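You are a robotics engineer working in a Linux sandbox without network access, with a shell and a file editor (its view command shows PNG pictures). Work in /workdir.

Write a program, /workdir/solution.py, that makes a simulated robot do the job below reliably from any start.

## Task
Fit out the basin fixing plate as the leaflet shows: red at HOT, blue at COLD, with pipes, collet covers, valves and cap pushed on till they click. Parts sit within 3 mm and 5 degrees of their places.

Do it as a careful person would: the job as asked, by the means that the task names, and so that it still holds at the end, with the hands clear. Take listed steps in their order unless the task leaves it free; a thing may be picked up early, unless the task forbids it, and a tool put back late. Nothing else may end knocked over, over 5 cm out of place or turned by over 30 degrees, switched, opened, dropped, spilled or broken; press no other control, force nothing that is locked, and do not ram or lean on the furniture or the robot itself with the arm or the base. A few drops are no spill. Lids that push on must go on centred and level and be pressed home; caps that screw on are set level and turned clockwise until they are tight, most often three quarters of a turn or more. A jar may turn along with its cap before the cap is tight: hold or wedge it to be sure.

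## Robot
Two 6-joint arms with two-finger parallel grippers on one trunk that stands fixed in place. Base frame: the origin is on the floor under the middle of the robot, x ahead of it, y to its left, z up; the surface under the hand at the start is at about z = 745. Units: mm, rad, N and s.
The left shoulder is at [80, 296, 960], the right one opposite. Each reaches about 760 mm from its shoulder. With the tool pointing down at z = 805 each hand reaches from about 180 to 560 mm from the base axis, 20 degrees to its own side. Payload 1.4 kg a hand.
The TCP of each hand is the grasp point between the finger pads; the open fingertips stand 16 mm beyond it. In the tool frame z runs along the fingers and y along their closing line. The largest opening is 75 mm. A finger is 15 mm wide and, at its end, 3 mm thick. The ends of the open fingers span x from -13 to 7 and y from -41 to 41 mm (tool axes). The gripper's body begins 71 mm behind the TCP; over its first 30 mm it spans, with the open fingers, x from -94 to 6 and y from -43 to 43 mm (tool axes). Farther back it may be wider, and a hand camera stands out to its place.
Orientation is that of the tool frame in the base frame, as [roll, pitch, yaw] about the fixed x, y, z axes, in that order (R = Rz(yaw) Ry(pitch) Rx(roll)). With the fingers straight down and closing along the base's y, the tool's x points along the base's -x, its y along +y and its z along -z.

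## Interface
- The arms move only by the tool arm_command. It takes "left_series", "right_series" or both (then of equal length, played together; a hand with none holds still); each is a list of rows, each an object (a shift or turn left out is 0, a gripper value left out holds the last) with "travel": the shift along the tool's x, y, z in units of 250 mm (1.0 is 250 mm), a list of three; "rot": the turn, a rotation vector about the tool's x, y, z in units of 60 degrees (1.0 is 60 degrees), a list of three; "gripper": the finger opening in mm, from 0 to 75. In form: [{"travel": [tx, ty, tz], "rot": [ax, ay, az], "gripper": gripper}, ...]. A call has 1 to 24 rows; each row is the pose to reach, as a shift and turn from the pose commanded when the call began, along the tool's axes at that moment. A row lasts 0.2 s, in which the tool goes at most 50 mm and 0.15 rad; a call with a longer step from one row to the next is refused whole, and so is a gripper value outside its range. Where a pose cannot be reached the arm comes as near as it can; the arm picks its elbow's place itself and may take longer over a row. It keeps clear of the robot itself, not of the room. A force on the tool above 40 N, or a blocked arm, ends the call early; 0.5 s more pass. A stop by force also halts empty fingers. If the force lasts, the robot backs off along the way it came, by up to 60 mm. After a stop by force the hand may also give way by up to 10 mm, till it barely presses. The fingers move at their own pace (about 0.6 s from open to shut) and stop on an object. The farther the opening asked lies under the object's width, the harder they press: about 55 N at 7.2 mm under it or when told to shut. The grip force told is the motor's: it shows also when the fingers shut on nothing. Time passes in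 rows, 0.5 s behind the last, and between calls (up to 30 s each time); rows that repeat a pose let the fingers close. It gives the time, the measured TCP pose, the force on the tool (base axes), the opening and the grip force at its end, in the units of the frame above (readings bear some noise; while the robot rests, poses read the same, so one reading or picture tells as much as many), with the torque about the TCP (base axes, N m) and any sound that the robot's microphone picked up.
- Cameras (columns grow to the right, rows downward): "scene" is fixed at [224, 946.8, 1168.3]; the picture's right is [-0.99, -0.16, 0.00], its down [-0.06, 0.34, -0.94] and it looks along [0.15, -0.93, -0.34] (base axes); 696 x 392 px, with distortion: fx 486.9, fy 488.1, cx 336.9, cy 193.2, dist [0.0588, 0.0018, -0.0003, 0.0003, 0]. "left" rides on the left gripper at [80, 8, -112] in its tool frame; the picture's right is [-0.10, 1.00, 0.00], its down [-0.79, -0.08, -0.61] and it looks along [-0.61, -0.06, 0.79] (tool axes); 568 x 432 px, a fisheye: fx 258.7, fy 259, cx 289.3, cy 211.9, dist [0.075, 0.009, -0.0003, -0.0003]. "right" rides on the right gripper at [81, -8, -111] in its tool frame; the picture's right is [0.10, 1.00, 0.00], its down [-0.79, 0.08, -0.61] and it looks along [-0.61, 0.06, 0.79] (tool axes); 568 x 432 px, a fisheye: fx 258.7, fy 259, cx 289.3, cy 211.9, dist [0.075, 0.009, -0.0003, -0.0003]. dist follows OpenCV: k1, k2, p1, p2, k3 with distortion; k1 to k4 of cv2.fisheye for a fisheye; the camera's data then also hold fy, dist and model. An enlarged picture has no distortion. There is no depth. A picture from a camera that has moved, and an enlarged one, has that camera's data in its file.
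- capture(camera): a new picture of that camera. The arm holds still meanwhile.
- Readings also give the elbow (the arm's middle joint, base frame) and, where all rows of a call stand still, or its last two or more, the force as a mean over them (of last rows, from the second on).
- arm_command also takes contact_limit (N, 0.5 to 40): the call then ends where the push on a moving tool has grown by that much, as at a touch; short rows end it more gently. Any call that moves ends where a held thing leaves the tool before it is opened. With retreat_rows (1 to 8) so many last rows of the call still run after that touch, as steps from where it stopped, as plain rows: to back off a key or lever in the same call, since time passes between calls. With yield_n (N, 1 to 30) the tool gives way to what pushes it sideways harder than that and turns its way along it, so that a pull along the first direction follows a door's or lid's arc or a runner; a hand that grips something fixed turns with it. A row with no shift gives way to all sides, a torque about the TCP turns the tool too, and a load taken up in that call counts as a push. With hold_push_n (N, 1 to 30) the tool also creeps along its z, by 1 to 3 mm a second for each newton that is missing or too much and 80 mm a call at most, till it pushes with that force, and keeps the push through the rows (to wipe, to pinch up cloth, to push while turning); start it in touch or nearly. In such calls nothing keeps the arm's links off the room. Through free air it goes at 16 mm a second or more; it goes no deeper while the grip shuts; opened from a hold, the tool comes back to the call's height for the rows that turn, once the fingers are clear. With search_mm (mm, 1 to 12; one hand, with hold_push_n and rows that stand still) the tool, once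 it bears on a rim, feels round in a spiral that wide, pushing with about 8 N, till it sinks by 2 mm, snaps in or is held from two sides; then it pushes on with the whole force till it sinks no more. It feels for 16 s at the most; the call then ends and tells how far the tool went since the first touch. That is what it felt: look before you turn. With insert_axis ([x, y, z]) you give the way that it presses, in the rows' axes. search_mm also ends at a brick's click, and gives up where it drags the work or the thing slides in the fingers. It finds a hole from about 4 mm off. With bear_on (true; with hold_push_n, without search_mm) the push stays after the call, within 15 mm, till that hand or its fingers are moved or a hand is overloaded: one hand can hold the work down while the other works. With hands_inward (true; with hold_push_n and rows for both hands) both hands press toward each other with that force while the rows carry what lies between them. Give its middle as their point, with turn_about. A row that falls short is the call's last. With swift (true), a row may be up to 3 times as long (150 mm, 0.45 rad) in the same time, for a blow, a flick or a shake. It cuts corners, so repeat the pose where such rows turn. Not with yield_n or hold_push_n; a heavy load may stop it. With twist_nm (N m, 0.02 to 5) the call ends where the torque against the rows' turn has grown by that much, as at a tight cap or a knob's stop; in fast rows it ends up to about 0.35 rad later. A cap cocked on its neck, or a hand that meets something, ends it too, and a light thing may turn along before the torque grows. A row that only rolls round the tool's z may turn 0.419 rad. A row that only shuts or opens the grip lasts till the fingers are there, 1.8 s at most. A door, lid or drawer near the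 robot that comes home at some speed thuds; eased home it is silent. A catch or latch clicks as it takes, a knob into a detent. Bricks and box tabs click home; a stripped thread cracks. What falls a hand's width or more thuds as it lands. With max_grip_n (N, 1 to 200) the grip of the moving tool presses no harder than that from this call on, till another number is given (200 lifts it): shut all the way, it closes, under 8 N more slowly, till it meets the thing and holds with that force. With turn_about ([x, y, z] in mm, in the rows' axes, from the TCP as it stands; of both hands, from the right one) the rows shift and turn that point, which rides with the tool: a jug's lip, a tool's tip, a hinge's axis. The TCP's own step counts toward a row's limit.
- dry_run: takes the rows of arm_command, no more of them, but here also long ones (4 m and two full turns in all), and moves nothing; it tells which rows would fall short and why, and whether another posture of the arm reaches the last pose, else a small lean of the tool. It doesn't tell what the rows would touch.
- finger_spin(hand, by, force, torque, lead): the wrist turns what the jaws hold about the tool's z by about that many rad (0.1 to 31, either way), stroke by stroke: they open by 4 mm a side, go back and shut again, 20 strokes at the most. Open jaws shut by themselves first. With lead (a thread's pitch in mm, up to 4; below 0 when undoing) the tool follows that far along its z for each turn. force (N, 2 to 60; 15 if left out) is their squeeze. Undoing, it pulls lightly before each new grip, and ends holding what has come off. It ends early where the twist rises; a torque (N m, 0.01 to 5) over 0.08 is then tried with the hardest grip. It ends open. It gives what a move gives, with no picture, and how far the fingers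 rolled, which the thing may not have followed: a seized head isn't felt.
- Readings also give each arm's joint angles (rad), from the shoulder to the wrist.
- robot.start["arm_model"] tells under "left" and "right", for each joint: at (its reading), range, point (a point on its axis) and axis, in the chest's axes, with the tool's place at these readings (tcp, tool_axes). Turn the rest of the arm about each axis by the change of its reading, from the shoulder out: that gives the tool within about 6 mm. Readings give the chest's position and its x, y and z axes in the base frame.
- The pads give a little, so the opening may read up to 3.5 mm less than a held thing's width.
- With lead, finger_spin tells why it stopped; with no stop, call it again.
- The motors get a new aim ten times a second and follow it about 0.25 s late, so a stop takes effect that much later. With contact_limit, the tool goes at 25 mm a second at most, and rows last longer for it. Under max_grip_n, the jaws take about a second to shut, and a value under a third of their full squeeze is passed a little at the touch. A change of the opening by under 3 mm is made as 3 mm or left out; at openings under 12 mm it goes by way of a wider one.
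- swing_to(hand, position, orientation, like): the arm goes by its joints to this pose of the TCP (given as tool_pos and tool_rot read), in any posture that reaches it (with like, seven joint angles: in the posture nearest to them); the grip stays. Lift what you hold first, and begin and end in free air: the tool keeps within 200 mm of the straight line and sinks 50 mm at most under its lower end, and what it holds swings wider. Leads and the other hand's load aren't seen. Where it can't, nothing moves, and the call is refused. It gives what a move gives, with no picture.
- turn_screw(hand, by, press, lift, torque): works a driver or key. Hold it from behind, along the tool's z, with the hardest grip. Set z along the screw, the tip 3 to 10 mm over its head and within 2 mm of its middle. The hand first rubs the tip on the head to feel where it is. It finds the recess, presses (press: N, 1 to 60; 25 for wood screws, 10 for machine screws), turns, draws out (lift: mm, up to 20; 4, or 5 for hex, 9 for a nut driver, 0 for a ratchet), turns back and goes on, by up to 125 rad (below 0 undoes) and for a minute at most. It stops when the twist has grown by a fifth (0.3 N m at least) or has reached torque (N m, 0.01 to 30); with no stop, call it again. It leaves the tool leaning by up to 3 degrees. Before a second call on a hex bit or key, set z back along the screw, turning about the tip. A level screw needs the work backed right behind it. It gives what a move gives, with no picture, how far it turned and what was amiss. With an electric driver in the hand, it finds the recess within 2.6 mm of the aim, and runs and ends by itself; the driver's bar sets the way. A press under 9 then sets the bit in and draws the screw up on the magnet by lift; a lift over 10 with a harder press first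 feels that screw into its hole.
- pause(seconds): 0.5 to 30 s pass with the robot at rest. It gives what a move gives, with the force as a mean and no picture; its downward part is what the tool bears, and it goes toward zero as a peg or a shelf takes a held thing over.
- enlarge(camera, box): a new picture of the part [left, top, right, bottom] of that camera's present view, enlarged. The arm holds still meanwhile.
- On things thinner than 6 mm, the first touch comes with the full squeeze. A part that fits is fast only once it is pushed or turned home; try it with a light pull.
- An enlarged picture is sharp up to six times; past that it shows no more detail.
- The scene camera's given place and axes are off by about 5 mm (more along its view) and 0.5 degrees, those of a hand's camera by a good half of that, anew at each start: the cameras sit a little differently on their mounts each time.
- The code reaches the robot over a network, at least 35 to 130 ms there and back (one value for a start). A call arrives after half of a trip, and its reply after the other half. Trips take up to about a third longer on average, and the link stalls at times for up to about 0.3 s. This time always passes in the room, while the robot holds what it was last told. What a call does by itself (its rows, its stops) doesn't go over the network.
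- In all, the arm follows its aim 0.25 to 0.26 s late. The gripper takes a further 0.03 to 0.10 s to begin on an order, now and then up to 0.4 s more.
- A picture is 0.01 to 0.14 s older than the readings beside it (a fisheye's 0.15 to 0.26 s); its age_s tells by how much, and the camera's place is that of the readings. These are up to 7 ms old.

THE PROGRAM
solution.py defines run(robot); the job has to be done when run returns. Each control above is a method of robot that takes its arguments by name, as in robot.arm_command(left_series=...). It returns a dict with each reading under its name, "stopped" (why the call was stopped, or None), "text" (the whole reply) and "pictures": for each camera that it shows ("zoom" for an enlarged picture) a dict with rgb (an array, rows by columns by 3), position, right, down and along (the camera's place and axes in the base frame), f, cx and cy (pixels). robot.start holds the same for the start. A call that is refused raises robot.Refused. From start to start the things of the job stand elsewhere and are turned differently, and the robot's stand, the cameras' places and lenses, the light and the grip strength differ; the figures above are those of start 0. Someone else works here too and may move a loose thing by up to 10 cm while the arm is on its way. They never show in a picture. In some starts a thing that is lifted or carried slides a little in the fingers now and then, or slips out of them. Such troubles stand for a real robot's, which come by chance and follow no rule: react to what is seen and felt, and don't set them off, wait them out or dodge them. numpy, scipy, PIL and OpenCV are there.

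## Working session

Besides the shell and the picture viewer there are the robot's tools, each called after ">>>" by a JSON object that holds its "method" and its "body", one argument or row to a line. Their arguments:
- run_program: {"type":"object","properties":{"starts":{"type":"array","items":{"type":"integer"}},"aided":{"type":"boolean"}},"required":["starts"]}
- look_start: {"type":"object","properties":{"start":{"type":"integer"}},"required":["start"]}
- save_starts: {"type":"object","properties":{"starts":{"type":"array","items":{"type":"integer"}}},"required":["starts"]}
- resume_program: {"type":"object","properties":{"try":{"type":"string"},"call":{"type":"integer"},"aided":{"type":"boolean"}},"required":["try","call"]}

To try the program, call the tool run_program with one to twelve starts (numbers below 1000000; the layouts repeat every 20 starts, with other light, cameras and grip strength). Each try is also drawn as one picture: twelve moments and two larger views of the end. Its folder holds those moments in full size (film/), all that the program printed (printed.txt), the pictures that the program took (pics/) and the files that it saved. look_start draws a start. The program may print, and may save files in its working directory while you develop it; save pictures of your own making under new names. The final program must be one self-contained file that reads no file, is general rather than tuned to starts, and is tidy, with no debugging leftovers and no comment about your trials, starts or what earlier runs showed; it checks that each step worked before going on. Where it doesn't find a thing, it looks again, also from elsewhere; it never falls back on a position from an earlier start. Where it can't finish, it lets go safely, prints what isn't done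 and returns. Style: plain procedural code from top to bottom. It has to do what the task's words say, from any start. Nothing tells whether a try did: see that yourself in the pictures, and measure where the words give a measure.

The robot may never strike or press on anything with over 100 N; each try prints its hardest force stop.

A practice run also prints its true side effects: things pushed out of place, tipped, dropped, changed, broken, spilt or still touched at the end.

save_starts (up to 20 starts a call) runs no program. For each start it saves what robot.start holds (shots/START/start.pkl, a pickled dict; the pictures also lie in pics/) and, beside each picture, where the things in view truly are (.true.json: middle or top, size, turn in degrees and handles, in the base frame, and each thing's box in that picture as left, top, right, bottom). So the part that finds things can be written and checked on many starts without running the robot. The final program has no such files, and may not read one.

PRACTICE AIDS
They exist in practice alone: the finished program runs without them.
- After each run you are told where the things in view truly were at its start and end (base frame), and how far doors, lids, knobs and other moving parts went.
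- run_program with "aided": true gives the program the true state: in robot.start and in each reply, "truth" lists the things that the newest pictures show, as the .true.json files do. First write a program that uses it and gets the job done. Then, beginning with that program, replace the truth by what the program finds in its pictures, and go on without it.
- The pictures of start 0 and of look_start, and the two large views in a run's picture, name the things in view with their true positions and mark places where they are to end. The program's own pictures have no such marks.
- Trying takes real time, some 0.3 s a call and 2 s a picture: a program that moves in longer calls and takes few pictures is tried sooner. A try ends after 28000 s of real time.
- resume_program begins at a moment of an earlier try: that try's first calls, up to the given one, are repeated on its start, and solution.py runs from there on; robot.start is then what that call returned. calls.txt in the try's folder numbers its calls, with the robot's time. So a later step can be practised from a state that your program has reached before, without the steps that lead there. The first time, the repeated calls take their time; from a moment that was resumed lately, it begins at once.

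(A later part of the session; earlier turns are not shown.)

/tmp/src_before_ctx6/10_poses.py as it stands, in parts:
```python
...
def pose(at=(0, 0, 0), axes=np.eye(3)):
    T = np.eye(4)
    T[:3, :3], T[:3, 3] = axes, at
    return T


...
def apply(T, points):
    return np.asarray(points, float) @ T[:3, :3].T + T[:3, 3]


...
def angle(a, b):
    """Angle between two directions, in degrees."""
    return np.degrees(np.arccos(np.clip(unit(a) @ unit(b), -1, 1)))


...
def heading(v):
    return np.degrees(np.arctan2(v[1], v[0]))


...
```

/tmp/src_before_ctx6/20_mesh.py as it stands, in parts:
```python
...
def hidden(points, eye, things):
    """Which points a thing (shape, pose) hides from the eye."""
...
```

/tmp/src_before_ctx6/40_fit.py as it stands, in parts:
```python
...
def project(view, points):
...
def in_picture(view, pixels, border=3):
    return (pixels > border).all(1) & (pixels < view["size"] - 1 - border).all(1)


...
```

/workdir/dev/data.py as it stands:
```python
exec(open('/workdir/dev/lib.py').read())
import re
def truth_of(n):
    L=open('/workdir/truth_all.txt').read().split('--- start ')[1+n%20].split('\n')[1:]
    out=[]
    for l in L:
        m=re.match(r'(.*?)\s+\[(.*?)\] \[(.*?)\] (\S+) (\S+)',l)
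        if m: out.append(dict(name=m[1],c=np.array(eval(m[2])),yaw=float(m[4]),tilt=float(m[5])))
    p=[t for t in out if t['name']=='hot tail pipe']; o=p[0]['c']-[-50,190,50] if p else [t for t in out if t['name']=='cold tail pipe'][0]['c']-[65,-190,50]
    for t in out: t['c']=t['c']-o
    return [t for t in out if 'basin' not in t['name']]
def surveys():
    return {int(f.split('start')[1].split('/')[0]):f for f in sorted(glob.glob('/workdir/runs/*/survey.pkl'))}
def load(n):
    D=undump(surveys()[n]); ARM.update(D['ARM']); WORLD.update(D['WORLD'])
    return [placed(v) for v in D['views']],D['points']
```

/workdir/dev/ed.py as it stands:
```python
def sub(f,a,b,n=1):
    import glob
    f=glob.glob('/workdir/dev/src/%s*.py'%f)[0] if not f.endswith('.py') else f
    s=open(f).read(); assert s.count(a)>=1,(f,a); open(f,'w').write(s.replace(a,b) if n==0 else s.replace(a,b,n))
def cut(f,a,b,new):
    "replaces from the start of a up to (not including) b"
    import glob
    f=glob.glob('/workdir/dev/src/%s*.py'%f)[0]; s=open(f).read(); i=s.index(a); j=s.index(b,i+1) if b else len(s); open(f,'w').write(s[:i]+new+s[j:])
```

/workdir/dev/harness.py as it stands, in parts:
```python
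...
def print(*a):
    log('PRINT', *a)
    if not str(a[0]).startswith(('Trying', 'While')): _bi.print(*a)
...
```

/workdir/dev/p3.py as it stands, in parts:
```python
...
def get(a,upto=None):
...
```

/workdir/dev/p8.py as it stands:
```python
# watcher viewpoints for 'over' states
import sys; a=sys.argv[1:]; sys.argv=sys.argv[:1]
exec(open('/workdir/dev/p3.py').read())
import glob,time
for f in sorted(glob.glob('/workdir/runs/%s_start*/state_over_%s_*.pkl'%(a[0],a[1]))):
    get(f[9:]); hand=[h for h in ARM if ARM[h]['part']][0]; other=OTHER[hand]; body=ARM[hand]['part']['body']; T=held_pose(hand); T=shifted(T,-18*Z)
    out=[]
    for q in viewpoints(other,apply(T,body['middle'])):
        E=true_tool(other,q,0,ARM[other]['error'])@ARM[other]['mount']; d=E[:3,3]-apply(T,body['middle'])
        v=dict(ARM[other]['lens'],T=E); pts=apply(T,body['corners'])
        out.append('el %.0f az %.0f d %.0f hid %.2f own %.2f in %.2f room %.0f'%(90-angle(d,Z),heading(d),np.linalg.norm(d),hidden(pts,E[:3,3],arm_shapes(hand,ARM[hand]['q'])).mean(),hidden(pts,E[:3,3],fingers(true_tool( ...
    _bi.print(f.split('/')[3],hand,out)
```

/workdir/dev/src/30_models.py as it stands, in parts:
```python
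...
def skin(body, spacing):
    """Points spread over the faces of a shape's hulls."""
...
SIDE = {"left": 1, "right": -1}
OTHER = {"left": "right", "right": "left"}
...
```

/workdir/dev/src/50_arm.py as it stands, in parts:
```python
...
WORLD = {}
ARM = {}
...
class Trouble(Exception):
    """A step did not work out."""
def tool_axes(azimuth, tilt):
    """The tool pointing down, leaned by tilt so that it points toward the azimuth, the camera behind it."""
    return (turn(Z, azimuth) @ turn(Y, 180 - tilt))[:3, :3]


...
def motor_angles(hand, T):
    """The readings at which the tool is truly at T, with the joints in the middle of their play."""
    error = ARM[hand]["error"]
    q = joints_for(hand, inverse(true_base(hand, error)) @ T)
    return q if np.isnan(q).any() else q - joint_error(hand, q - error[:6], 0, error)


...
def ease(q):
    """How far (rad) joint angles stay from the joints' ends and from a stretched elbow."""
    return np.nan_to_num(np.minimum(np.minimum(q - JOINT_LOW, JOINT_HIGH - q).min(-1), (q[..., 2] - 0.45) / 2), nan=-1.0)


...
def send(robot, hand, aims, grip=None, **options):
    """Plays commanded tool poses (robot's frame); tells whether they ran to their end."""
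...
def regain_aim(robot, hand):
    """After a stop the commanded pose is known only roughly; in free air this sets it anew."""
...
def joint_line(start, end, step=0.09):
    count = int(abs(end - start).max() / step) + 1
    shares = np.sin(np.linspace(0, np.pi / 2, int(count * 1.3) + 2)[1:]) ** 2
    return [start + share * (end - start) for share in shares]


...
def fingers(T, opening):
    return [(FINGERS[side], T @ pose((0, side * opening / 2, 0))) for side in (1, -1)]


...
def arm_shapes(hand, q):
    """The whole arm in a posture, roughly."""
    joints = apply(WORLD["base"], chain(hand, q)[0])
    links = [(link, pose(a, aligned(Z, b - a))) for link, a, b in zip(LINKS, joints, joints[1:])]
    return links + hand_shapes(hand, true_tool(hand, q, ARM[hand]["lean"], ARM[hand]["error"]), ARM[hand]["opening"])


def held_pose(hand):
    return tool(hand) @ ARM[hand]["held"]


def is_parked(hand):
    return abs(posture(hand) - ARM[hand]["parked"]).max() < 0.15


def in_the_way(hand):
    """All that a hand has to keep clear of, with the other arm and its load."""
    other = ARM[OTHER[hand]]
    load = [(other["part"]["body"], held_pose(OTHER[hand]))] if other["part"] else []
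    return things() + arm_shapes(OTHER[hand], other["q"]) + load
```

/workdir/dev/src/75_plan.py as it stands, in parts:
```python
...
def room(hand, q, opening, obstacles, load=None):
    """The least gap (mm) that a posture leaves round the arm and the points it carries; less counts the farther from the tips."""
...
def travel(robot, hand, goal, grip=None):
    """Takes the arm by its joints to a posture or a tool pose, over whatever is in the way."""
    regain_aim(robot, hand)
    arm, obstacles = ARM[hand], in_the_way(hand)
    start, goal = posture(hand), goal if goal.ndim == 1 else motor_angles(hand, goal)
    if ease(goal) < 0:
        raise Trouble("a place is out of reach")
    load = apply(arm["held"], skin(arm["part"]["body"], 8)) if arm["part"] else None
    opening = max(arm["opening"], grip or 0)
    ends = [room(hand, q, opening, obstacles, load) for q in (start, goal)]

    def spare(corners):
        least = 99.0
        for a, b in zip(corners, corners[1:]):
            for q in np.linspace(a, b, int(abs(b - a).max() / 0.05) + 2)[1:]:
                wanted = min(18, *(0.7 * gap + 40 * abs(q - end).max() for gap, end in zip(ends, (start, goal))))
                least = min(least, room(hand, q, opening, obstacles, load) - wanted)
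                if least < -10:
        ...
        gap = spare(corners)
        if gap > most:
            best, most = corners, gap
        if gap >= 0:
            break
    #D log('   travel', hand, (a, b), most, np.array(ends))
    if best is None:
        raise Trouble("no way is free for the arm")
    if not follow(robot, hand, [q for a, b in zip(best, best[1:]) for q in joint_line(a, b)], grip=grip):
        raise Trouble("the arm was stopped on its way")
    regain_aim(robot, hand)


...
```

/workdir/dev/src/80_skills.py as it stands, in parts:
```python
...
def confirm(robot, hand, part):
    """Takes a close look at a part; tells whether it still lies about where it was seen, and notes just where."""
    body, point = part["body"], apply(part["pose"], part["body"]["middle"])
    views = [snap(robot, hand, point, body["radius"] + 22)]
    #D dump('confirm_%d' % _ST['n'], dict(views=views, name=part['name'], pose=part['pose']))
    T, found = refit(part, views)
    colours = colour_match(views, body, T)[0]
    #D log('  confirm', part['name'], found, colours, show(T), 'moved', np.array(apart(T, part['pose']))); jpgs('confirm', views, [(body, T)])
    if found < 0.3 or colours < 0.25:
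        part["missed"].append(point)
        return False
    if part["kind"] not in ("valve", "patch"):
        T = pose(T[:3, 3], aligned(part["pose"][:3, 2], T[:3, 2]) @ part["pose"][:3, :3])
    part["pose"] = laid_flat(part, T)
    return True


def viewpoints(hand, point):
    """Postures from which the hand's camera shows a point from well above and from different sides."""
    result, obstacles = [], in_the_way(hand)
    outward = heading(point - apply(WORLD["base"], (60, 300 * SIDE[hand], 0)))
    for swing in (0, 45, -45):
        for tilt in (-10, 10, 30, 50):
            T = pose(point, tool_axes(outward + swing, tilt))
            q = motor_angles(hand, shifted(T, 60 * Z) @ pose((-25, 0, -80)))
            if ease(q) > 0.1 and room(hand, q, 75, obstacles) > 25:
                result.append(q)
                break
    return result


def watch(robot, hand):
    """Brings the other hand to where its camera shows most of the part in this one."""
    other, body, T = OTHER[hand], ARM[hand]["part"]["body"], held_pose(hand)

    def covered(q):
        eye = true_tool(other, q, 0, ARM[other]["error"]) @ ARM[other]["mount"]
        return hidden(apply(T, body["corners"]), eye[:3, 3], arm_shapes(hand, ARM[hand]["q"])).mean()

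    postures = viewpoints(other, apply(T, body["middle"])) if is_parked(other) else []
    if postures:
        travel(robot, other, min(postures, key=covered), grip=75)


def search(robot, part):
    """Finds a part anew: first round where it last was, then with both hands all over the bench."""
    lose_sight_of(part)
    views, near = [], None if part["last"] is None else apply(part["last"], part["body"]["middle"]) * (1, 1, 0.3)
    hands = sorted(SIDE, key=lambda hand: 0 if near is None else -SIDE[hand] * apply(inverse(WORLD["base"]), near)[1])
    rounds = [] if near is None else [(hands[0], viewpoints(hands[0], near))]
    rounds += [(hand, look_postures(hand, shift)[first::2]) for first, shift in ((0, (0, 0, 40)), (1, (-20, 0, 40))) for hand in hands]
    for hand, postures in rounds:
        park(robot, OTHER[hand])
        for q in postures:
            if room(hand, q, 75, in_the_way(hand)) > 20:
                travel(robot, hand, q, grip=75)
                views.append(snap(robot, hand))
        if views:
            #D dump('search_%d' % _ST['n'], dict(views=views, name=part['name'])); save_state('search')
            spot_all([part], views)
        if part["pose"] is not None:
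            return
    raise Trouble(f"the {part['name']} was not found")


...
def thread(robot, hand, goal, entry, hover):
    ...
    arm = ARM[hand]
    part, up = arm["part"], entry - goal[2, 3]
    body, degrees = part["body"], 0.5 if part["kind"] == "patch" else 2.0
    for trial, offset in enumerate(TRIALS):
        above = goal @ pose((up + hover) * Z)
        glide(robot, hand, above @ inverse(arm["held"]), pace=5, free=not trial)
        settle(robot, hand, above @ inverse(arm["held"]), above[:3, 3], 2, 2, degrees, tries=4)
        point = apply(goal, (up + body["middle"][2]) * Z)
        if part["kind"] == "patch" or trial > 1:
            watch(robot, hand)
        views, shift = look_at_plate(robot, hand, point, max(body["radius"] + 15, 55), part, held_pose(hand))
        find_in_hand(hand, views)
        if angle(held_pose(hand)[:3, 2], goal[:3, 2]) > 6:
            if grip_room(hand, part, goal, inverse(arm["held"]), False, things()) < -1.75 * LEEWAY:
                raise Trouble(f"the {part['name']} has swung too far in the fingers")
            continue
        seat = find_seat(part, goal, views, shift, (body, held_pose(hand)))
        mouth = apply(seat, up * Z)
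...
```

```bash
cd /workdir && cat > /tmp/e2.py <<'EOF'
exec(open('/workdir/dev/ed.py').read())
sub('80','def viewpoints(hand, point):','def viewpoints(hand, point, back=80):')
sub('80','pose((-25, 0, -80)))\n            if ease(q) > 0.1 and room(hand, q, 75, obstacles) > 25:','pose((-25, 0, -back)))\n            if ease(q) > 0.1 and room(hand, q, 75, obstacles) > 24:')
sub('80','viewpoints(other, apply(T, body["middle"])) if','viewpoints(other, apply(T, body["middle"]), 150) if')
sub('/workdir/dev/p8.py',"viewpoints(other,apply(T,body['middle']))","viewpoints(other,apply(T,body['middle']),150)")
EOF
python3 /tmp/e2.py; python3 dev/p8.py 023 patch; python3 dev/p8.py 023 collar;  python3 dev/p8.py 023 red_pipe
```

```text
023_start42 left ['el 38 az -145 d 300 hid 0.00 own 0.00 in 0.75 room 25']
023_start47 left ['el 38 az -143 d 300 hid 0.00 own 0.00 in 0.75 room 25']
023_start48 right ['el 38 az 156 d 301 hid 0.00 own 0.00 in 0.75 room 25', 'el 38 az -159 d 301 hid 0.25 own 0.00 in 0.88 room 25', 'el 38 az 111 d 301 hid 0.00 own 0.00 in 0.50 room 25']
023_start49 left ['el 38 az -148 d 300 hid 0.00 own 0.00 in 0.75 room 25', 'el 38 az -103 d 300 hid 0.00 own 0.00 in 0.50 room 25']
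023_start50 left ['el 38 az -147 d 300 hid 0.00 own 0.00 in 0.75 room 25', 'el 38 az -102 d 300 hid 0.00 own 0.00 in 0.50 room 25']
023_start51 left ['el 38 az -147 d 300 hid 0.00 own 0.00 in 0.75 room 25', 'el 38 az -102 d 300 hid 0.00 own 0.00 in 0.50 room 25']
023_start52 right ['el 38 az 146 d 301 hid 0.12 own 0.00 in 0.75 room 25', 'el 38 az 101 d 301 hid 0.00 own 0.00 in 0.50 room 25']
023_start53 right ['el 38 az 159 d 301 hid 0.00 own 0.00 in 0.75 room 25', 'el 38 az -156 d 301 hid 0.00 own 0.00 in 0.75 room 25']
023_start54 right ['el 38 az 151 d 301 hid 0.00 own 0.00 in 0.75 room 25', 'el 38 az -164 d 301 hid 0.12 own 0.00 in 0.88 room 25', 'el 38 az 106 d 301 hid 0.00 own 0.00 in 0.50 room 25']
023_start55 right ['el 38 az 142 d 301 hid 0.12 own 0.00 in 0.75 room 25']
023_start42 right []
023_start47 right ['el 38 az 102 d 302 hid 0.23 own 0.00 in 1.00 room 25']
023_start49 right []
023_start50 right ['el 38 az 96 d 301 hid 0.17 own 0.00 in 1.00 room 25']
023_start51 right ['el 38 az 96 d 301 hid 0.23 own 0.00 in 1.00 room 25']
023_start52 right ['el 38 az 101 d 301 hid 0.23 own 0.00 in 1.00 room 25']
023_start53 left []
023_start55 right ['el 38 az 97 d 301 hid 0.23 own 0.00 in 1.00 room 25']
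023_start42 left []
023_start45 left []
023_start46 left []
023_start47 left []
023_start48 left []
023_start49 left ['el 38 az -96 d 300 hid 0.50 own 0.00 in 1.00 room 25']
023_start50 left ['el 38 az -96 d 300 hid 0.50 own 0.00 in 1.00 room 25']
023_start51 left ['el 38 az -96 d 300 hid 0.50 own 0.00 in 1.00 room 25']
023_start52 left []
023_start53 left []
023_start54 left []
023_start55 left ['el 38 az -96 d 300 hid 0.50 own 0.00 in 1.00 room 25']
```

```bash
cd /workdir && cat > /tmp/e2.py <<'EOF'
exec(open('/workdir/dev/ed.py').read())
cut('80','def viewpoints','def search','''def outward(hand, point):
    return heading(point - apply(WORLD["base"], (60, 300 * SIDE[hand], 0)))


def is_free(hand, q):
    return ease(q) > 0.1 and room(hand, q, 75, in_the_way(hand)) > 24


def viewpoints(hand, point):
    """Postures from which the hand's camera shows a point from well above and from different sides."""
    result = []
    for swing in (0, 45, -45):
        tools = [pose(point + 60 * Z, tool_axes(outward(hand, point) + swing, tilt)) @ pose((-25, 0, -80)) for tilt in (-10, 10, 30, 50)]
        result += [q for q in (motor_angles(hand, T) for T in tools) if is_free(hand, q)][:1]
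    return result


def watch(robot, hand):
    """Brings the other hand to where its camera shows most of the part in this one, and of what lies below that."""
    other, body, T = OTHER[hand], ARM[hand]["part"]["body"], held_pose(hand)
    middle, corners = apply(T, body["middle"]), apply(T, skin(body, 15))
    points, arm = np.vstack([corners, corners - 100 * Z]), arm_shapes(hand, ARM[hand]["q"])

    def shown(at):
        view = dict(ARM[other]["lens"], T=at @ ARM[other]["mount"])
        return (in_picture(view, project(view, points)) & ~hidden(points, view["T"][:3, 3], arm + fingers(at, 75))).mean()

    tools = [pose(middle, tool_axes(outward(other, middle) + swing, tilt)) @ pose((out, 0, -170))
             for tilt in (20, 30, 40, 50) for swing in (0, 20, -20, 40, -40, 60, -60) for out in (10, 50)]
    tools = [at for at in tools if is_free(other, motor_angles(other, at))]
    if tools:
        #D log('  watch', len(tools), shown(max(tools, key=shown)), angle(max(tools, key=shown)[:3, 2], -Z), heading(max(tools, key=shown)[:3, 2]))
        travel(robot, other, max(tools, key=shown), grip=75)


''')
sub('80','''        if part["kind"] == "patch" or trial > 1:
''','''        if (part["kind"] == "patch" or trial > 1) and is_parked(OTHER[hand]):
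''')
sub('80','if room(hand, q, 75, in_the_way(hand)) > 20:','if ease(q) > 0 and room(hand, q, 75, in_the_way(hand)) > 20:')
sub('80','if ease(q) > 0 and room(hand, q, 75, in_the_way(hand)) > 20:','if room(hand, q, 75, in_the_way(hand)) > 20:')
EOF
python3 /tmp/e2.py; cat > dev/p8.py <<'EOF'
# watcher viewpoints for 'over' states
import sys; a=sys.argv[1:]; sys.argv=sys.argv[:1]
exec(open('/workdir/dev/p3.py').read())
import glob,time
log=lambda *a:_bi.print(*[round(float(x),2) if isinstance(x,float) else x for x in a],end='')
travel=lambda *a,**k:0
for f in sorted(glob.glob('/workdir/runs/%s_start*/state_over_%s_*.pkl'%(a[0],a[1]))):
    get(f[9:]); hand=[h for h in ARM if ARM[h]['part']][0]
    _bi.print(f.split('/')[3],hand,end=''); t=time.time(); watch(None,hand); _bi.print(' %.1fs'%(time.time()-t))
EOF
python3 dev/p8.py 023 patch; python3 dev/p8.py 023 collar;  python3 dev/p8.py 023 red_pipe
```

```text
023_start42 left  watch 15 0.95 40.0 72.98 0.2s
023_start47 left  watch 19 0.95 50.0 75.27 0.2s
023_start48 right  watch 24 0.93 40.0 -61.64 0.3s
023_start49 left  watch 22 0.95 30.0 70.48 0.2s
023_start50 left  watch 21 0.95 30.0 71.56 0.2s
023_start51 left  watch 22 0.95 30.0 71.23 0.3s
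023_start52 right  watch 19 0.89 30.0 -71.73 0.2s
023_start53 right  watch 21 0.93 50.0 -58.82 0.3s
023_start54 right  watch 21 0.95 40.0 -66.64 0.3s
023_start55 right  watch 15 0.89 40.0 -76.22 0.2s
023_start42 right  watch 6 0.85 50.0 -49.09 0.1s
023_start47 right  watch 8 0.86 50.0 -31.19 0.1s
023_start49 right  watch 9 0.89 50.0 -35.31 0.1s
023_start50 right  watch 17 0.88 50.0 -17.19 0.1s
023_start51 right  watch 12 0.9 50.0 -56.89 0.1s
023_start52 right  watch 10 0.88 50.0 -31.51 0.1s
023_start53 left  watch 5 0.88 50.0 39.31 0.1s
023_start55 right  watch 12 0.92 50.0 -16.39 0.1s
023_start42 left  watch 12 0.79 40.0 38.54 0.1s
023_start45 left  watch 10 0.79 40.0 33.85 0.1s
023_start46 left  watch 10 0.79 40.0 37.58 0.1s
023_start47 left  watch 17 0.79 30.0 40.99 0.1s
023_start48 left  watch 11 0.79 40.0 48.13 0.1s
023_start49 left  watch 15 0.86 50.0 76.91 0.1s
023_start50 left  watch 15 0.79 30.0 57.37 0.1s
023_start51 left  watch 14 0.79 30.0 57.31 0.1s
023_start52 left  watch 11 0.79 40.0 40.17 0.1s
023_start53 left  watch 6 0.79 40.0 43.93 0.0s
023_start54 left  watch 11 0.79 40.0 43.68 0.1s
023_start55 left  watch 13 0.79 30.0 56.9 0.1s
```

```bash
cd /workdir && ls /tmp/parts_*.pkl | head -30 | tr '\n' ' '; (timeout 560 python3 dev/mock.py 0 "drop:red collet cover" > /tmp/m0.txt 2>&1 &) ; timeout 560 python3 dev/mock.py 23 "move:waste pipe" ; cat /tmp/m0.txt
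```

```text
/tmp/parts_0.pkl /tmp/parts_15.pkl /tmp/parts_21.pkl /tmp/parts_22.pkl /tmp/parts_23.pkl /tmp/parts_24.pkl /tmp/parts_25.pkl /tmp/parts_26.pkl /tmp/parts_28.pkl /tmp/parts_29.pkl /tmp/parts_30.pkl /tmp/parts_31.pkl /tmp/parts_32.pkl ~~~^^^^^^^^^^^^^
  File "/workdir/dev/src/90_job.py", line 68, in advance
    seat = thread(robot, hand, goal, part["entry"], HOVER)
  File "/workdir/dev/src/80_skills.py", line 341, in thread
    views, shift = look_at_plate(robot, hand, point, max(body["radius"] + 15, 55), part, held_pose(hand))
                   ~~~~~~~~~~~~~^^^^^^^^^^^^^^^^^^^^^^^^^^^^^^^^^^^^^^^^^^^^^^^^^^^^^^^^^^^^^^^^^^^^^^^^^
  File "/workdir/dev/src/80_skills.py", line 13, in look_at_plate
    views, patch = look_closely(robot, hand, point, radius), PART["patch"]
                   ~~~~~~~~~~~~^^^^^^^^^^^^^^^^^^^^^^^^^^^^
  File "/workdir/dev/src/80_skills.py", line 7, in look_closely
    cameras = [hand] + ["scene"] * WORLD["scene"]["sure"] + [OTHER[hand]] * (not is_parked(OTHER[hand]))
                       ~~~~~~~~~~^~~~~~~~~~~~~~~~~~~~~~~~
TypeError: can't multiply sequence by non-int of type 'numpy.bool'

23 done ['red pipe', 'blue pipe', 'red collet cover', 'blue collet cover', 'waste pipe', 'patch', 'hot rose', 'cold rose', 'collar', 'red valve', 'blue valve', 'cap'] calls 9 19s
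~~~^^^^^^^^^^^^^
  File "/workdir/dev/src/90_job.py", line 68, in advance
    seat = thread(robot, hand, goal, part["entry"], HOVER)
  File "/workdir/dev/src/80_skills.py", line 341, in thread
    views, shift = look_at_plate(robot, hand, point, max(body["radius"] + 15, 55), part, held_pose(hand))
                   ~~~~~~~~~~~~~^^^^^^^^^^^^^^^^^^^^^^^^^^^^^^^^^^^^^^^^^^^^^^^^^^^^^^^^^^^^^^^^^^^^^^^^^
  File "/workdir/dev/src/80_skills.py", line 13, in look_at_plate
    views, patch = look_closely(robot, hand, point, radius), PART["patch"]
                   ~~~~~~~~~~~~^^^^^^^^^^^^^^^^^^^^^^^^^^^^
  File "/workdir/dev/src/80_skills.py", line 7, in look_closely
    cameras = [hand] + ["scene"] * WORLD["scene"]["sure"] + [OTHER[hand]] * (not is_parked(OTHER[hand]))
                       ~~~~~~~~~~^~~~~~~~~~~~~~~~~~~~~~~~
TypeError: can't multiply sequence by non-int of type 'numpy.bool'

0 done ['red pipe', 'blue pipe', 'red collet cover', 'blue collet cover', 'waste pipe', 'patch', 'hot rose', 'cold rose', 'collar', 'red valve', 'blue valve', 'cap'] calls 8 18s
```

```bash
cd /workdir && cat > /tmp/e2.py <<'EOF'
exec(open('/workdir/dev/ed.py').read())
sub('80','["scene"] * WORLD["scene"]["sure"]','["scene"] * int(WORLD["scene"]["sure"])')
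EOF
python3 /tmp/e2.py; (timeout 570 python3 dev/mock.py 0 "drop:red collet cover" > /tmp/m0.txt 2>&1 &) ; timeout 570 python3 dev/mock.py 23 "move:waste pipe" ; sleep 3; cat /tmp/m0.txt; grep -hE "PRINT|====|MOCK" /tmp/mock/log_0.txt /tmp/mock/log_23.txt | cut -c1-100
```

```text
23 done [] calls 335 210s
[19 34s] ==== red pipe
[40 74s] ==== blue pipe
[50 105s] PRINT Trying again: the red collet cover slipped out of the fingers.
[82 177s] ==== red collet cover
[104 225s] ==== blue collet cover
[138 294s] ==== waste pipe
[205 469s] PRINT Trying again: no grip was found for the patch.
[20 36s] ==== red pipe
[42 78s] ==== blue pipe
[63 120s] ==== red collet cover
[82 156s] ==== blue collet cover
[141 276s] ==== waste pipe
[185 364s] ==== patch
[203 402s] ==== hot rose
[223 445s] ==== cold rose
[240 477s] ==== collar
[277 559s] ==== red valve
[314 637s] ==== blue valve
[333 673s] ==== cap
[335 681s] PRINT 23 done [] calls 335 210s
```

```bash
cd /workdir && sleep 60; cat /tmp/m0.txt; grep -vE "settle|>>" /tmp/mock/log_0.txt | sed -n '/==== waste/,$p' | cut -c1-200 | head -70
```

```text
[138 294s] ==== waste pipe
[138 294s] handover plan 2.22 left [-39.  15.   6.] [0.9 0.3 0. ] [39. 30.  6.] [-1.   0.2  0. ] [-40.1 -65.3 259.5  -1.   -0. ] -89.54
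[138 294s]    travel right (0.15, 0) 7.11 [25.1 25.1]
[140 303s]    travel left (0, 0.15) 3.14 [25.1 14. ]
[143 312s]    variants [(224.5, 0.61)]
[143 312s]   confirm patch 0.61 0.0 [ 60.3 291.5  16.1  -1.2  -0.5] moved [0.6 1.8]
[143 312s]    travel left (0.15, 0) 4.09 [-1.1 25.1]
[146 321s]    travel left (0, 0) 7.11 [25.1 25.1]
[148 325s]    travel left (0, 0) 7.11 [25.1 25.1]
[151 332s]    variants [(404.3, 0.41)]
[151 332s]    variants [(276.1, 0.18)]
[151 332s] spot patch [(0.25, 0.75, [68, 295, 13], 5), (0.15, 1.0, [73, 263, 6], 10), (0.13, 1.0, [75, 263, 5], 9), (0.09, 0.71, [2, 179, 8], 4), (0.08, 1.0, [89, 309, 7], 4)] [0.41, 0.18]
[151 332s]    variants [(517.6, 0.66)]
[151 332s]    variants [(48.7, 0.16)]
[151 332s] spot patch [(0.47, 0.75, [61, 291, 23], 1), (0.14, 0.98, [57, 176, 30], 2), (0.14, 0.95, [51, 175, 30], 1), (0.11, 0.89, [24, 219, 81], 12), (0.1, 0.88, [21, 219, 82], 11)] [0.66, 0.16]
[151 332s]   found patch 0.49
[151 332s] handover plan 2.22 left [-39.  15.   6.] [0.9 0.3 0. ] [39. 30.  6.] [-1.   0.2  0. ] [-40.1 -65.3 259.5  -1.   -0. ] -89.54
[151 332s]    travel left (0.8, 0.8) -0.32 [25.1 -1.1]
[154 343s]    variants [(225.5, 0.61)]
[154 343s]   confirm patch 0.61 0.0 [ 60.3 291.6  16.1  -1.2  -0.6] moved [1.  1.8]
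[154 343s]    travel left (0.15, 0) 4.02 [-1.3 25.1]
[157 351s]    travel left (0, 0) 7.11 [25.1 25.1]
[159 355s]    travel left (0, 0) 7.11 [25.1 25.1]
[162 363s]    variants [(388.2, 0.39)]
[162 363s]    variants [(274.2, 0.18)]
[162 363s] spot patch [(0.18, 0.56, [68, 296, 12], 6), (0.15, 1.0, [73, 263, 6], 9), (0.13, 1.0, [75, 263, 6], 9), (0.09, 0.71, [2, 179, 8], 4), (0.09, 1.0, [89, 309, 7], 4)] [0.39, 0.18]
[162 363s]    variants [(518.2, 0.66)]
[162 363s]    variants [(32.7, 0.14)]
[162 363s] spot patch [(0.35, 0.56, [61, 291, 23], 1), (0.14, 0.95, [52, 175, 30], 1), (0.14, 0.97, [57, 176, 30], 2), (0.1, 0.89, [24, 219, 82], 12), (0.1, 0.88, [21, 219, 82], 11)] [0.66, 0.14]
[162 363s]   found patch 0.37
[162 363s] handover plan 2.22 left [-39.  15.   6.] [0.9 0.3 0. ] [39. 30.  6.] [-1.   0.2  0. ] [-40.1 -65.3 259.5  -1.   -0. ] -89.54
[162 363s]    travel left (0.8, 0.8) -0.32 [25.1 -1.1]
[165 373s]    variants [(225.0, 0.61)]
[165 373s]   confirm patch 0.61 0.0 [ 60.3 291.6  16.1  -1.2  -0.5] moved [1.  1.8]
[165 373s]    travel left (0.15, 0) 4.02 [-1.3 25.1]
[168 382s]    travel left (0, 0) 7.11 [25.1 25.1]
[170 386s]    travel left (0, 0) 7.11 [25.1 25.1]
[173 393s]    variants [(272.8, 0.19)]
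[173 393s]    variants [(273.2, 0.17)]
[173 393s] spot patch [(0.16, 1.0, [73, 264, 6], 11), (0.15, 1.0, [73, 264, 6], 9), (0.14, 0.42, [68, 296, 13], 5), (0.09, 0.71, [2, 179, 8], 4), (0.09, 1.0, [89, 309, 7], 4)] [0.19, 0.17]
[173 393s]    variants [(517.6, 0.65)]
[173 393s]    variants [(45.6, 0.16)]
[173 393s] spot patch [(0.26, 0.42, [61, 291, 23], 1), (0.14, 0.97, [57, 176, 30], 2), (0.13, 0.95, [52, 175, 30], 1), (0.1, 0.89, [24, 219, 82], 12), (0.1, 0.88, [22, 219, 82], 11)] [0.65, 0.16]
[173 393s]   found patch 0.28
[173 393s]    travel left (0, 0) 7.11 [25.1 25.1]
[175 397s]    travel left (0, 0) 7.11 [25.1 25.1]
[177 401s]    travel left (0, 0) 7.11 [25.1 25.1]
[179 405s]    travel left (0, 0) 7.11 [25.1 25.1]
[181 409s]    travel left (0, 0) 7.11 [25.1 25.1]
[183 415s]    variants [(361.6, 0.26)]
[183 415s]    variants [(299.1, 0.18)]
[183 415s] spot patch [(0.22, 1.0, [71, 305, 8], 8), (0.18, 1.0, [72, 262, 7], 9), (0.14, 1.0, [76, 262, 5], 8), (0.11, 1.0, [88, 307, 6], 4), (0.07, 0.86, [149, 398, -5], 5)] [0.26, 0.18]
[183 415s]    variants [(584.2, 0.67)]
[183 415s]    variants [(45.9, 0.17)]
[183 415s] spot patch [(0.28, 0.42, [61, 291, 23], 1), (0.15, 0.94, [56, 177, 31], 2), (0.14, 0.92, [51, 176, 30], 1), (0.11, 0.88, [18, 218, 81], 6), (0.09, 0.81, [4, 215, 83], 2)] [0.67, 0.17]
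[183 415s]   found patch 0.28
[183 415s]    travel left (0, 0) 7.11 [25.1 25.1]
[184 421s]    travel right (0, 0) 7.11 [25.1 25.1]
[186 424s]    travel right (0, 0) 7.11 [25.1 25.1]
[188 428s]    travel right (0, 0) 7.11 [25.1 25.1]
[190 432s]    travel right (0, 0) 7.11 [25.1 25.1]
[192 436s]    travel right (0, 0) 7.11 [25.1 25.1]
[194 442s]    variants [(361.6, 0.26)]
[194 442s]    variants [(471.0, 0.54)]
[194 442s] spot patch [(0.22, 1.0, [71, 305, 8], 8), (0.18, 0.42, [66, 289, 16], 4), (0.18, 1.0, [74, 281, 7], 7), (0.11, 1.0, [88, 307, 6], 4), (0.08, 0.83, [150, 399, -6], 5)] [0.26, 0.54]
[194 442s]    variants [(530.4, 0.67)]
[194 442s]    variants [(45.9, 0.17)]
[194 442s] spot patch [(0.28, 0.42, [61, 291, 23], 1), (0.15, 0.94, [56, 177, 31], 2), (0.14, 0.92, [51, 176, 30], 1), (0.11, 0.88, [18, 218, 81], 6), (0.09, 0.81, [4, 215, 83], 2)] [0.67, 0.17]
[194 442s]   found patch 0.28
[194 442s]    travel right (0, 0) 7.11 [25.1 25.1]
```

```bash
cd /workdir && grep -h "confirm patch" runs/023_start*/log.txt | cut -c1-110; grep -h "confirm " runs/023_start*/log.txt | awk '{for(i=1;i<=NF;i++) if($i ~ /^[0-9]\.[0-9]+$/){ if ($(i+1)<0.5 || $i<0.4) print; break}}' | cut -c1-120
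```

```text
[212 490s]   confirm patch 0.69 0.59 [ 60.2 289.9  17.4  -0.3   0.1] moved [1.  0.2]
[228 570s]   confirm patch 0.71 0.5 [ 60.6 290.6  16.1  -0.5  -0.1] moved [2.2 0.3]
[224 609s]   confirm patch 0.61 0.52 [ 59.4 290.   17.2  -0.5  -0.3] moved [1.  0.4]
[238 541s]   confirm patch 0.67 0.57 [ 60.6 290.6  17.4  -0.1   0.2] moved [0.9 0.4]
[274 677s]   confirm patch 0.69 0.61 [ 61.  290.1  15.8  -0.6   0.1] moved [2.  0.4]
[271 641s]   confirm patch 0.71 0.57 [ 59.9 289.2  17.7  -0.2  -0.1] moved [1.5 0.2]
[278 710s]   confirm patch 0.7 0.6 [ 59.9 291.   18.2  -0.3   0.2] moved [0.9 0.3]
[250 603s]   confirm patch 0.7 0.52 [ 60.5 290.8  15.8  -0.5  -0.2] moved [0.6 0.6]
[249 601s]   confirm patch 0.71 0.54 [ 60.8 290.3  16.3  -0.5  -0. ] moved [1.1 0.3]
[232 556s]   confirm patch 0.7 0.51 [ 60.9 290.4  16.4  -0.6  -0.1] moved [0.9 0.4]
[208 517s]   confirm blue collet cover 0.2 0.03 [101.1 202.7  50.4 -52.4  22.3] moved [7.6 4.9]
[221 551s]   confirm blue collet cover 0.42 0.0 [ -69.8 -607.5    0.1  -13.9   55.3] moved [18.6  6.4]
[231 580s]   confirm blue collet cover 0.19 0.01 [ -16.7 -119.8   82.1  -49.1   23.4] moved [ 3.6 18.3]
[224 630s]   confirm waste pipe 0.29 0.91 [-321.8   10.8    2.9   31.7   47.7] moved [8.2 4.3]
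[392 932s]   confirm red valve 0.6 0.45 [-247.3   90.6  -11.7   -0.1   -0.1] moved [2.6 0.6]
[399 869s]   confirm red valve 0.6 0.41 [-107.5  333.     0.5    0.1    0.2] moved [4.2 0.2]
[437 1021s]   confirm red valve 0.55 0.44 [-231.7  128.8  -12.    -0.2    0.4] moved [0.8 1.1]
[373 857s]   confirm red valve 0.29 0.79 [-260.7  273.2    9.7   54.3   16.8] moved [10.4 13.5]
[400 924s]   confirm red valve 0.6 0.45 [-34.9 296.4   0.2   0.    0.1] moved [1.5 0.8]
[438 999s]   confirm blue valve 0.35 0.23 [ -80.9 -430.8   18.2   50.1   27.4] moved [10.4 25.2]
[155 369s]   confirm red collet cover 0.01 0.0 [-253.2 -288.9   -2.     0.2   -0.3] moved [ 10.  179.7]
[439 1076s]   confirm red valve 0.62 0.38 [-34.9 284.1   0.5   0.1   0.1] moved [2.  0.3]
[375 869s]   confirm collar 0.22 0.07 [  82.  -592.    -7.9    0.    30.5] moved [ 34.4 179.8]
[395 924s]   confirm collar 0.07 0.36 [  79.5 -606.7   16.8   55.6   12.7] moved [ 10.7 177.6]
[392 906s]   confirm red valve 0.6 0.41 [-58.  346.4   0.3  -0.    0.2] moved [1.9 3.2]
```

```bash
cd /workdir && cat > /tmp/e2.py <<'EOF'
exec(open('/workdir/dev/ed.py').read())
sub('75','''    """Takes the arm by its joints to a posture or a tool pose, over whatever is in the way."""''','''    """Takes the arm by its joints to a posture or a tool pose, over whatever is in the way. Fingers narrow first and widen last."""''')
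sub('75','''    opening = max(arm["opening"], grip or 0)
''','''    narrowing = grip is not None and grip < arm["opening"]
    opening = grip if narrowing else arm["opening"]
''')
sub('75','''for q in joint_line(a, b)], grip=grip):
        raise Trouble("the arm was stopped on its way")
    regain_aim(robot, hand)
''','''for q in joint_line(a, b)], grip=grip if narrowing else None):
        raise Trouble("the arm was stopped on its way")
    regain_aim(robot, hand)
    if grip is not None and grip > opening + 2:
        send(robot, hand, [arm["aim"]], grip=grip)
''')
sub('80','''    if found < 0.3 or colours < 0.25:
''','''    seen_anew = any(np.linalg.norm(point - place) < 8 for place in part["missed"])
    if found < 0.3 or colours < 0.25 and not (seen_anew and found > 0.5):
''')
EOF
python3 /tmp/e2.py; grep -n "grip=" dev/src/*.py | cut -c1-170; (timeout 570 python3 dev/mock.py 0 "drop:red valve" > /tmp/m0.txt 2>&1 &) ; timeout 570 python3 dev/mock.py 24 "drop:waste pipe" ; sleep 20; cat /tmp/m0.txt; grep -hE "PRINT|MOCK" /tmp/mock/log_0.txt /tmp/mock/log_24.txt | cut -c1-100
```

```text
dev/src/50_arm.py:148:def send(robot, hand, aims, grip=None, **options):
dev/src/50_arm.py:202:def follow(robot, hand, path, rest=4, grip=None, free=True):
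dev/src/75_plan.py:28:def travel(robot, hand, goal, grip=None):
dev/src/75_plan.py:65:    if not follow(robot, hand, [q for a, b in zip(best, best[1:]) for q in joint_line(a, b)], grip=grip if narrowing else None):
dev/src/75_plan.py:69:        send(robot, hand, [arm["aim"]], grip=grip)
dev/src/80_skills.py:93:        travel(robot, other, max(tools, key=shown), grip=75)
dev/src/80_skills.py:107:                travel(robot, hand, q, grip=75)
dev/src/80_skills.py:195:    send(robot, hand, [ARM[hand]["aim"]], grip=0, max_grip_n=PATCH_SQUEEZE if part["kind"] == "patch" else 200)
dev/src/80_skills.py:211:    travel(robot, hand, planned @ pose(-STAND_OFF * Z), grip=opening_for(part, True))
dev/src/80_skills.py:244:    send(robot, hand, [arm["aim"]], grip=opening)
dev/src/80_skills.py:266:    travel(robot, other, target @ pose(-STAND_OFF * Z), grip=50)
dev/src/80_skills.py:278:    follow(robot, hand, [posture(hand)], grip=50, free=False)
Traceback (most recent call last):
  File "/workdir/dev/mock.py", line 83, in <module>
    for p in PART.values(): fit(R,p); log('====',p['name'])
                            ~~~^^^^^
  File "/workdir/dev/src/90_job.py", line 101, in fit
    raise Trouble(f"the {part['name']} could not be fitted")
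Trouble: the cap could not be fitted

24 done ['cap'] calls 633 318s
0 done [] calls 381 199s
[273 570s] PRINT Trying again: the red valve slipped out of the fingers.
[381 791s] PRINT 0 done [] calls 381 199s
[109 219s] PRINT Trying again: the waste pipe slipped out of the fingers.
[140 291s] PRINT Trying again: no way is free for the arm.
[373 755s] PRINT Trying again: no grip was found for the cap.
[379 771s] PRINT Trying again: no grip was found for the cap.
[402 828s] PRINT Trying again: no grip was found for the cap.
[438 918s] PRINT Trying again: no grip was found for the cap.
[442 930s] PRINT Trying again: no grip was found for the cap.
[465 987s] PRINT Trying again: no grip was found for the cap.
[501 1077s] PRINT Trying again: no grip was found for the cap.
[505 1089s] PRINT Trying again: no grip was found for the cap.
[528 1145s] PRINT Trying again: no grip was found for the cap.
[564 1235s] PRINT Trying again: no grip was found for the cap.
[578 1270s] PRINT Trying again: no grip was found for the cap.
[582 1283s] PRINT Trying again: no grip was found for the cap.
[605 1340s] PRINT Trying again: no grip was found for the cap.
[609 1353s] PRINT Trying again: no grip was found for the cap.
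[632 1410s] PRINT Trying again: no grip was found for the cap.
[633 1416s] PRINT Traceback (most recent call last):
[633 1416s] PRINT 24 done ['cap'] calls 633 318s
```

```bash
cd /workdir && grep -vE "settle|>>" /tmp/mock/log_24.txt | awk -F'[][ ]' '($2>=100 && $2<=160) || ($2>=362 && $2<=402)' | grep -vE "variants|anchor|stroke|down|press|eased" | cut -c1-220 | head -90; python3 - <<'EOF'
exec(open('/workdir/dev/data.py').read())
for t in truth_of(24): print(t['name'],t['c'],t['tilt'])
EOF
```

```text
[100 200s]   home? blue collet cover 0.76 [ 0.  -0.1 -0.1  0.2 -0.1] twist 44.99
[100 200s] ==== blue collet cover
[100 200s] pick up waste pipe ('right', array([-8. ,  2.2, 86.4]), array([ 7.7, -2.1, -6.1]), np.float64(-0.15164071501277476))
[100 200s]    travel right (0.15, 0) 4.73 [15.1 15.8]
[102 205s]   confirm waste pipe 0.7 0.99 [ 128.3 -287.5   17.1  -54.   -19.3] moved [2.  1.1]
[104 210s]   at grasp [-0.4  0.1 -0.5] 0.0 [0 0 0]
[105 210s]    gripped [ 128.2 -287.4   17.2  -54.   -19.3] F [0 0 0] lag [  4.  18. -12. -11.  10.  11.] w 31
[106 213s]    lifted [ 128.2 -287.3   59.1  -54.   -19.3] F [0 0 0] lag [  2.4 -27.5 -12.9   7.6   4.5   6.6] w 31
[108 213s]   in hand [0.7, 0.7, 0.7] shift [ 0.5  0.2 -2. ] turn [-0.  -0.3 -0.9]
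[108 213s]    travel right (0.3, 0.3) 7.11 [25.1 25.1]
[109 219s] PRINT Trying again: the waste pipe slipped out of the fingers.
[110 219s]    regained right [ 0. -0.  0. -0.  0.  0.]
[110 219s]    travel right (0, 0) 7.11 [25.1 25.1]
[111 225s]    travel right (0, 0) 7.11 [25.1 25.1]
[115 232s]    travel right (0, 0) 7.11 [25.1 25.1]
[117 236s]    travel right (0, 0) 7.11 [25.1 25.1]
[120 243s] spot waste pipe [(0.47, 0.85, [-162, 298, 6], 95), (0.45, 0.85, [-170, 291, 4], 80), (0.45, 0.85, [-161, 237, 16], 101), (0.45, 0.85, [-170, 291, 4], 100), (0.33, 0.66, [70, 50, 18], 91)] [0.34, 0.55]
[120 243s]   found waste pipe 0.46
[120 243s] plan waste pipe 10.07 [('left', -45, ([-212, 127, -12], 0)), ('left', 45, 'seat')] spots 405
[120 243s]    travel right (0, 0) 7.11 [25.1 25.1]
[122 250s]    travel left (0, 0) 3.19 [25.1 10.6]
[125 257s]   confirm waste pipe 0.15 0.62 [-162.9  245.    15.6   13.5   55.6] moved [ 92.8 171.5]
[125 257s]    travel left (0.15, 0) 7.11 [10.6 25.1]
[129 266s]    travel left (0, 0) 7.11 [25.1 25.1]
[131 271s]    travel left (0, 0) 7.11 [25.1 25.1]
[134 277s] spot waste pipe [(0.52, 0.85, [-196, -100, 6], 93), (0.52, 0.85, [-196, -100, 6], 93), (0.5, 0.85, [-196, -99, 6], 87), (0.4, 0.85, [-207, -130, 7], 80), (0.37, 0.85, [-204, -124, 5], 104)] [0.62, 0.62]
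[134 277s]   found waste pipe 0.53
[134 277s] plan waste pipe 9.69 [('left', -52, ([-312, 105, -12], 0)), ('right', 38, 'seat')] spots 405
[134 277s]    travel left (0, 0) 5.93 [25.1 19.8]
[136 282s]   confirm waste pipe 0.69 0.99 [-209.8 -143.1    4.7   19.6   53.9] moved [7.  5.3]
[138 287s]   at grasp [-0.1 -0.2 -0.3] 0.05 [0 0 0]
[139 288s]    gripped [-209.9 -143.     4.7   19.6   53.9] F [0 0 0] lag [  4.  18. -12. -11.  10.  11.] w 31
[140 291s]    lifted [-210.1 -143.    46.7   19.6   53.9] F [0 0 0] lag [  2.4 -27.2 -12.7   9.1   4.8   6.6] w 31
[140 291s]    travel left (0.8, 0.8) -10 [ 25.1 -67.9]
[140 291s] PRINT Trying again: no way is free for the arm.
[140 291s]    travel left (0, 0.3) 7.11 [25.1 25.1]
[147 311s]    travel left (0, 0) 7.11 [20.1 25.1]
[148 317s]    travel left (0, 0) 7.11 [25.1 25.1]
[151 322s]    travel left (0, 0) 7.11 [25.1 25.1]
[153 326s]    travel left (0, 0) 7.11 [25.1 25.1]
[155 331s] spot waste pipe [(0.61, 1.0, [-297, 326, 36], 2)] [0.6]
[155 331s]   found waste pipe 0.6
[155 331s] plan waste pipe 5.5 [('left', 38, 'seat')] spots 33
[155 331s]    travel left (0, 0) 2.91 [25.1 23.7]
[157 336s]   confirm waste pipe 0.67 0.99 [-296.5  327.9  -11.8   -0.4   -0.4] moved [6.4 5.1]
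[159 341s]   at grasp [-0.1  0.  -0.6] 0.08 [0 0 0]
[160 342s]    gripped [-296.7  327.6  -12.     0.     0. ] F [0 0 0] lag [  4.  18.   9. -11.  -6.  11.] w 31
[367 746s]   home? cap 0.68 [-36.6 -18.4 -53.4   8.4   5.3] twist 1.07
[367 746s]    travel right (0, 0.15) 3.65 [10.5 25.1]
[370 751s]   home? cap 0.74 [-36.8 -18.1 -53.2   8.2   5. ] twist 0.97
[370 751s]    travel right (0, 0) 7.11 [25.1 25.1]
[373 755s]   home? cap 0.77 [-36.8 -18.2 -53.2   8.    5.1] twist 1.04
[373 755s] pick up cap None
[373 755s] pick up cap None
[373 755s] PRINT Trying again: no grip was found for the cap.
[373 755s]    travel right (0, 0) 7.11 [25.1 25.1]
[375 763s]    travel right (0, 0.15) 7.11 [25.1 25.1]
[379 771s] spot cap [] []
[379 771s] spot cap [(0.29, 0.85, [-1, -30, 34], 83), (0.23, 0.85, [0, -30, 33], 99), (0.18, 0.78, [27, -35, 35], 24), (0.15, 0.8, [29, -32, 34], 28), (0.14, 0.8, [54, -42, 25], 4)] [0.46, 0.32]
[379 771s]   found cap 0.39
[379 771s] pick up cap None
[379 771s] pick up cap None
[379 771s] PRINT Trying again: no grip was found for the cap.
[379 771s]    travel right (0.15, 0) 7.11 [25.1 25.1]
[381 779s]    travel right (0, 0) 7.11 [25.1 25.1]
[383 783s]    travel right (0, 0) 7.11 [25.1 25.1]
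[385 787s]    travel right (0, 0) 7.11 [25.1 25.1]
[387 791s]    travel right (0, 0) 7.11 [25.1 25.1]
[389 795s]    travel right (0, 0) 7.11 [25.1 25.1]
[391 801s] spot cap [] []
[391 801s] spot cap [(0.29, 0.77, [-50, -34, 75], 19), (0.22, 0.66, [-48, -39, 87], 40), (0.2, 0.67, [-59, -41, 94], 32)] [0.42, 0.36]
[391 801s]   found cap 0.33
[391 801s]    travel right (0, 0) 7.11 [25.1 25.1]
[392 806s]    travel left (0, 0) 7.11 [25.1 25.1]
[394 810s]    travel left (0, 0) 7.11 [25.1 25.1]
[396 814s]    travel left (0, 0) 7.11 [25.1 25.1]
[398 818s]    travel left (0, 0) 7.11 [25.1 25.1]
[400 822s]    travel left (0, 0) 7.11 [25.1 25.1]
[402 828s] spot cap [] []
[402 828s] spot cap [(0.36, 0.8, [-39, -18, 43], 37), (0.25, 0.85, [-32, -12, 40], 82), (0.21, 0.68, [-60, -46, 86], 8), (0.2, 0.8, [-28, -26, 35], 85), (0.2, 0.68, [-58, 6, 87], 6)] [0.48, 0.37]
[402 828s]   found cap 0.39
[402 828s] pick up cap None
[402 828s] pick up cap None
[402 828s] PRINT Trying again: no grip was found for the cap.
[402 828s]    travel left (0, 0) 7.11 [25.1 25.1]
chrome pipe rose [-253.    8.   -6.] 0.0
chrome pipe rose [-76. 332.   6.] 0.0
cold collet cover [-244.   93.   -7.] 0.0
cold stop valve [ -46. -335.   31.] 0.0
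cold tail pipe [  65. -190.   50.] 0.0
hot collet cover [-106. -318.    5.] 0.0
hot stop valve [-160.  243.   12.] 107.0
hot tail pipe [-50. 190.  50.] 0.0
moisture board patch [ 60. 290.  22.] 0.0
waste pipe collar [-131. -201.    5.] 0.0
waste tail pipe [  90. -301.   16.] 90.0
waste test cap [  35. -371.   10.] 0.0
```

```bash
cd /workdir && grep -vE "settle " /tmp/mock/log_24.txt | awk -F'[][ ]' '($2>=338 && $2<=364)' | grep -vE "variants" | cut -c1-170 | head -60
```

```text
[338 696s]    >> enlarge {'camera': 'right', 'box': [225, 94, 351, 223]} ['']
[338 696s]   confirm cap 0.77 0.96 [  34.5 -371.2   -0.     0.    -0. ] moved [0.1 1. ]
[339 699s]    >> arm_command {} ['']
[340 701s]    >> arm_command {} ['']
[340 701s]   at grasp [-0.4 -0.1 -0.5] 0.11 [0 0 0]
[341 702s]    >> arm_command {'max_grip_n': 200} ['']
[341 702s]    gripped [  34.5 -371.4    0.    -0.    -0. ] F [0 0 0] lag [ -4.   18.  -12.   10.   -6.   -6.6] w 40
[342 705s]    >> arm_command {} ['']
[342 705s]    lifted [  34.4 -371.3   41.9    0.    -0. ] F [0 0 0] lag [ -2.4 -26.7 -12.4   8.6  -3.6  -4. ] w 40
[342 705s]    travel right (0, 0.15) 1.86 [25.1 25.1]
[343 710s]    >> arm_command {} ['']
[344 712s]    >> arm_command {} ['']
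[345 712s]    >> enlarge {'camera': 'right', 'box': [193, 72, 382, 272]} ['']
[346 712s]    >> enlarge {'camera': 'scene', 'box': [232, 146, 285, 199]} ['']
[346 712s]   anchor 0.21 [0. 0. 0.] 0.29 [-0.3  0.1 -0.3]
[346 712s]   in hand [0.55, 0.55, 0.33] shift [ 0.2  0.  -0.8] turn [-0.2  6.7 -0.1]
[347 715s]    >> arm_command {} ['']
[348 715s]    >> enlarge {'camera': 'right', 'box': [192, 73, 381, 269]} ['']
[349 715s]    >> enlarge {'camera': 'scene', 'box': [232, 146, 285, 199]} ['']
[349 715s]   anchor 0.19 [0. 0. 0.] 0.26 [-0.3  0.1 -0.3]
[349 715s]   in hand [0.51, 0.67, 0.68] shift [ 0.1 -0.1  0.7] turn [ 0.3 -6.2  0.8]
[350 718s]    >> arm_command {} ['']
[350 718s]   watch 4 0.83 50.0 -68.18
[350 718s]    travel left (0, 0) 7.11 [25.1 25.1]
[351 724s]    >> arm_command {} ['']
[352 725s]    >> arm_command {} ['']
[353 726s]    >> arm_command {} ['']
[354 726s]    >> enlarge {'camera': 'right', 'box': [193, 72, 380, 271]} ['']
[355 726s]    >> enlarge {'camera': 'scene', 'box': [232, 146, 285, 199]} ['']
[356 726s]    >> enlarge {'camera': 'left', 'box': [248, 98, 339, 189]} ['']
[356 726s]   anchor 0.21 [0. 0. 0.] 0.25 [0. 0. 0.] 0.38 [-0.4  0.1 -0.2]
[356 726s]   in hand [0.66, 0.47, 0.66] shift [ 1.3 -1.9 -1.3] turn [ 0.3  0.3 -0.4]
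[356 726s]   seat 0.61 [ 0.5 -0.  28.3 -0.2  0. ] moved [ 0.5 -0.1  0.3]
[357 728s]    >> arm_command {} ['']
[357 728s]   settled [ 0.1 -0.   0. ] 1.05
[358 731s]    >> arm_command {} ['']
[358 731s]   stroke 2 [-0.8 -0.8 -8. ]
[358 731s]    stroke [ -0.6  -0.8 105.3   1.8   0.2] F [0 0 0] lag [-1.4 17.3 -5.7 -8.  -5.5  3.9] w 40
[358 731s]    travel left (0, 0) 7.11 [25.1 25.1]
[359 736s]    >> arm_command {} ['']
[360 737s]    >> arm_command {} ['']
[361 739s]    >> arm_command {} ['']
[361 739s]    down [ 0.3 -0.  95.3 -0.2  0. ] F [0 0 0] lag [  4.  -26.7   8.5 -12.2  10.5 -11. ] w 40
[362 741s]    >> arm_command {} ['heard: snap']
[362 741s]    press 10 [-36.2 -20.5  41.4   9.7   5.5] F [0 0 0] lag [ 0.8 17.3  8.6  9.  -9.5  1.9] w 40
[363 743s]    >> arm_command {} ['']
[363 743s]    eased [-36.2 -20.5  41.4   9.7   5.5] F [0 0 0] lag [-0.  -4.  -1.5 -0.5 -0.  -0. ] w 40
[364 743s]    >> arm_command {} ['']
```

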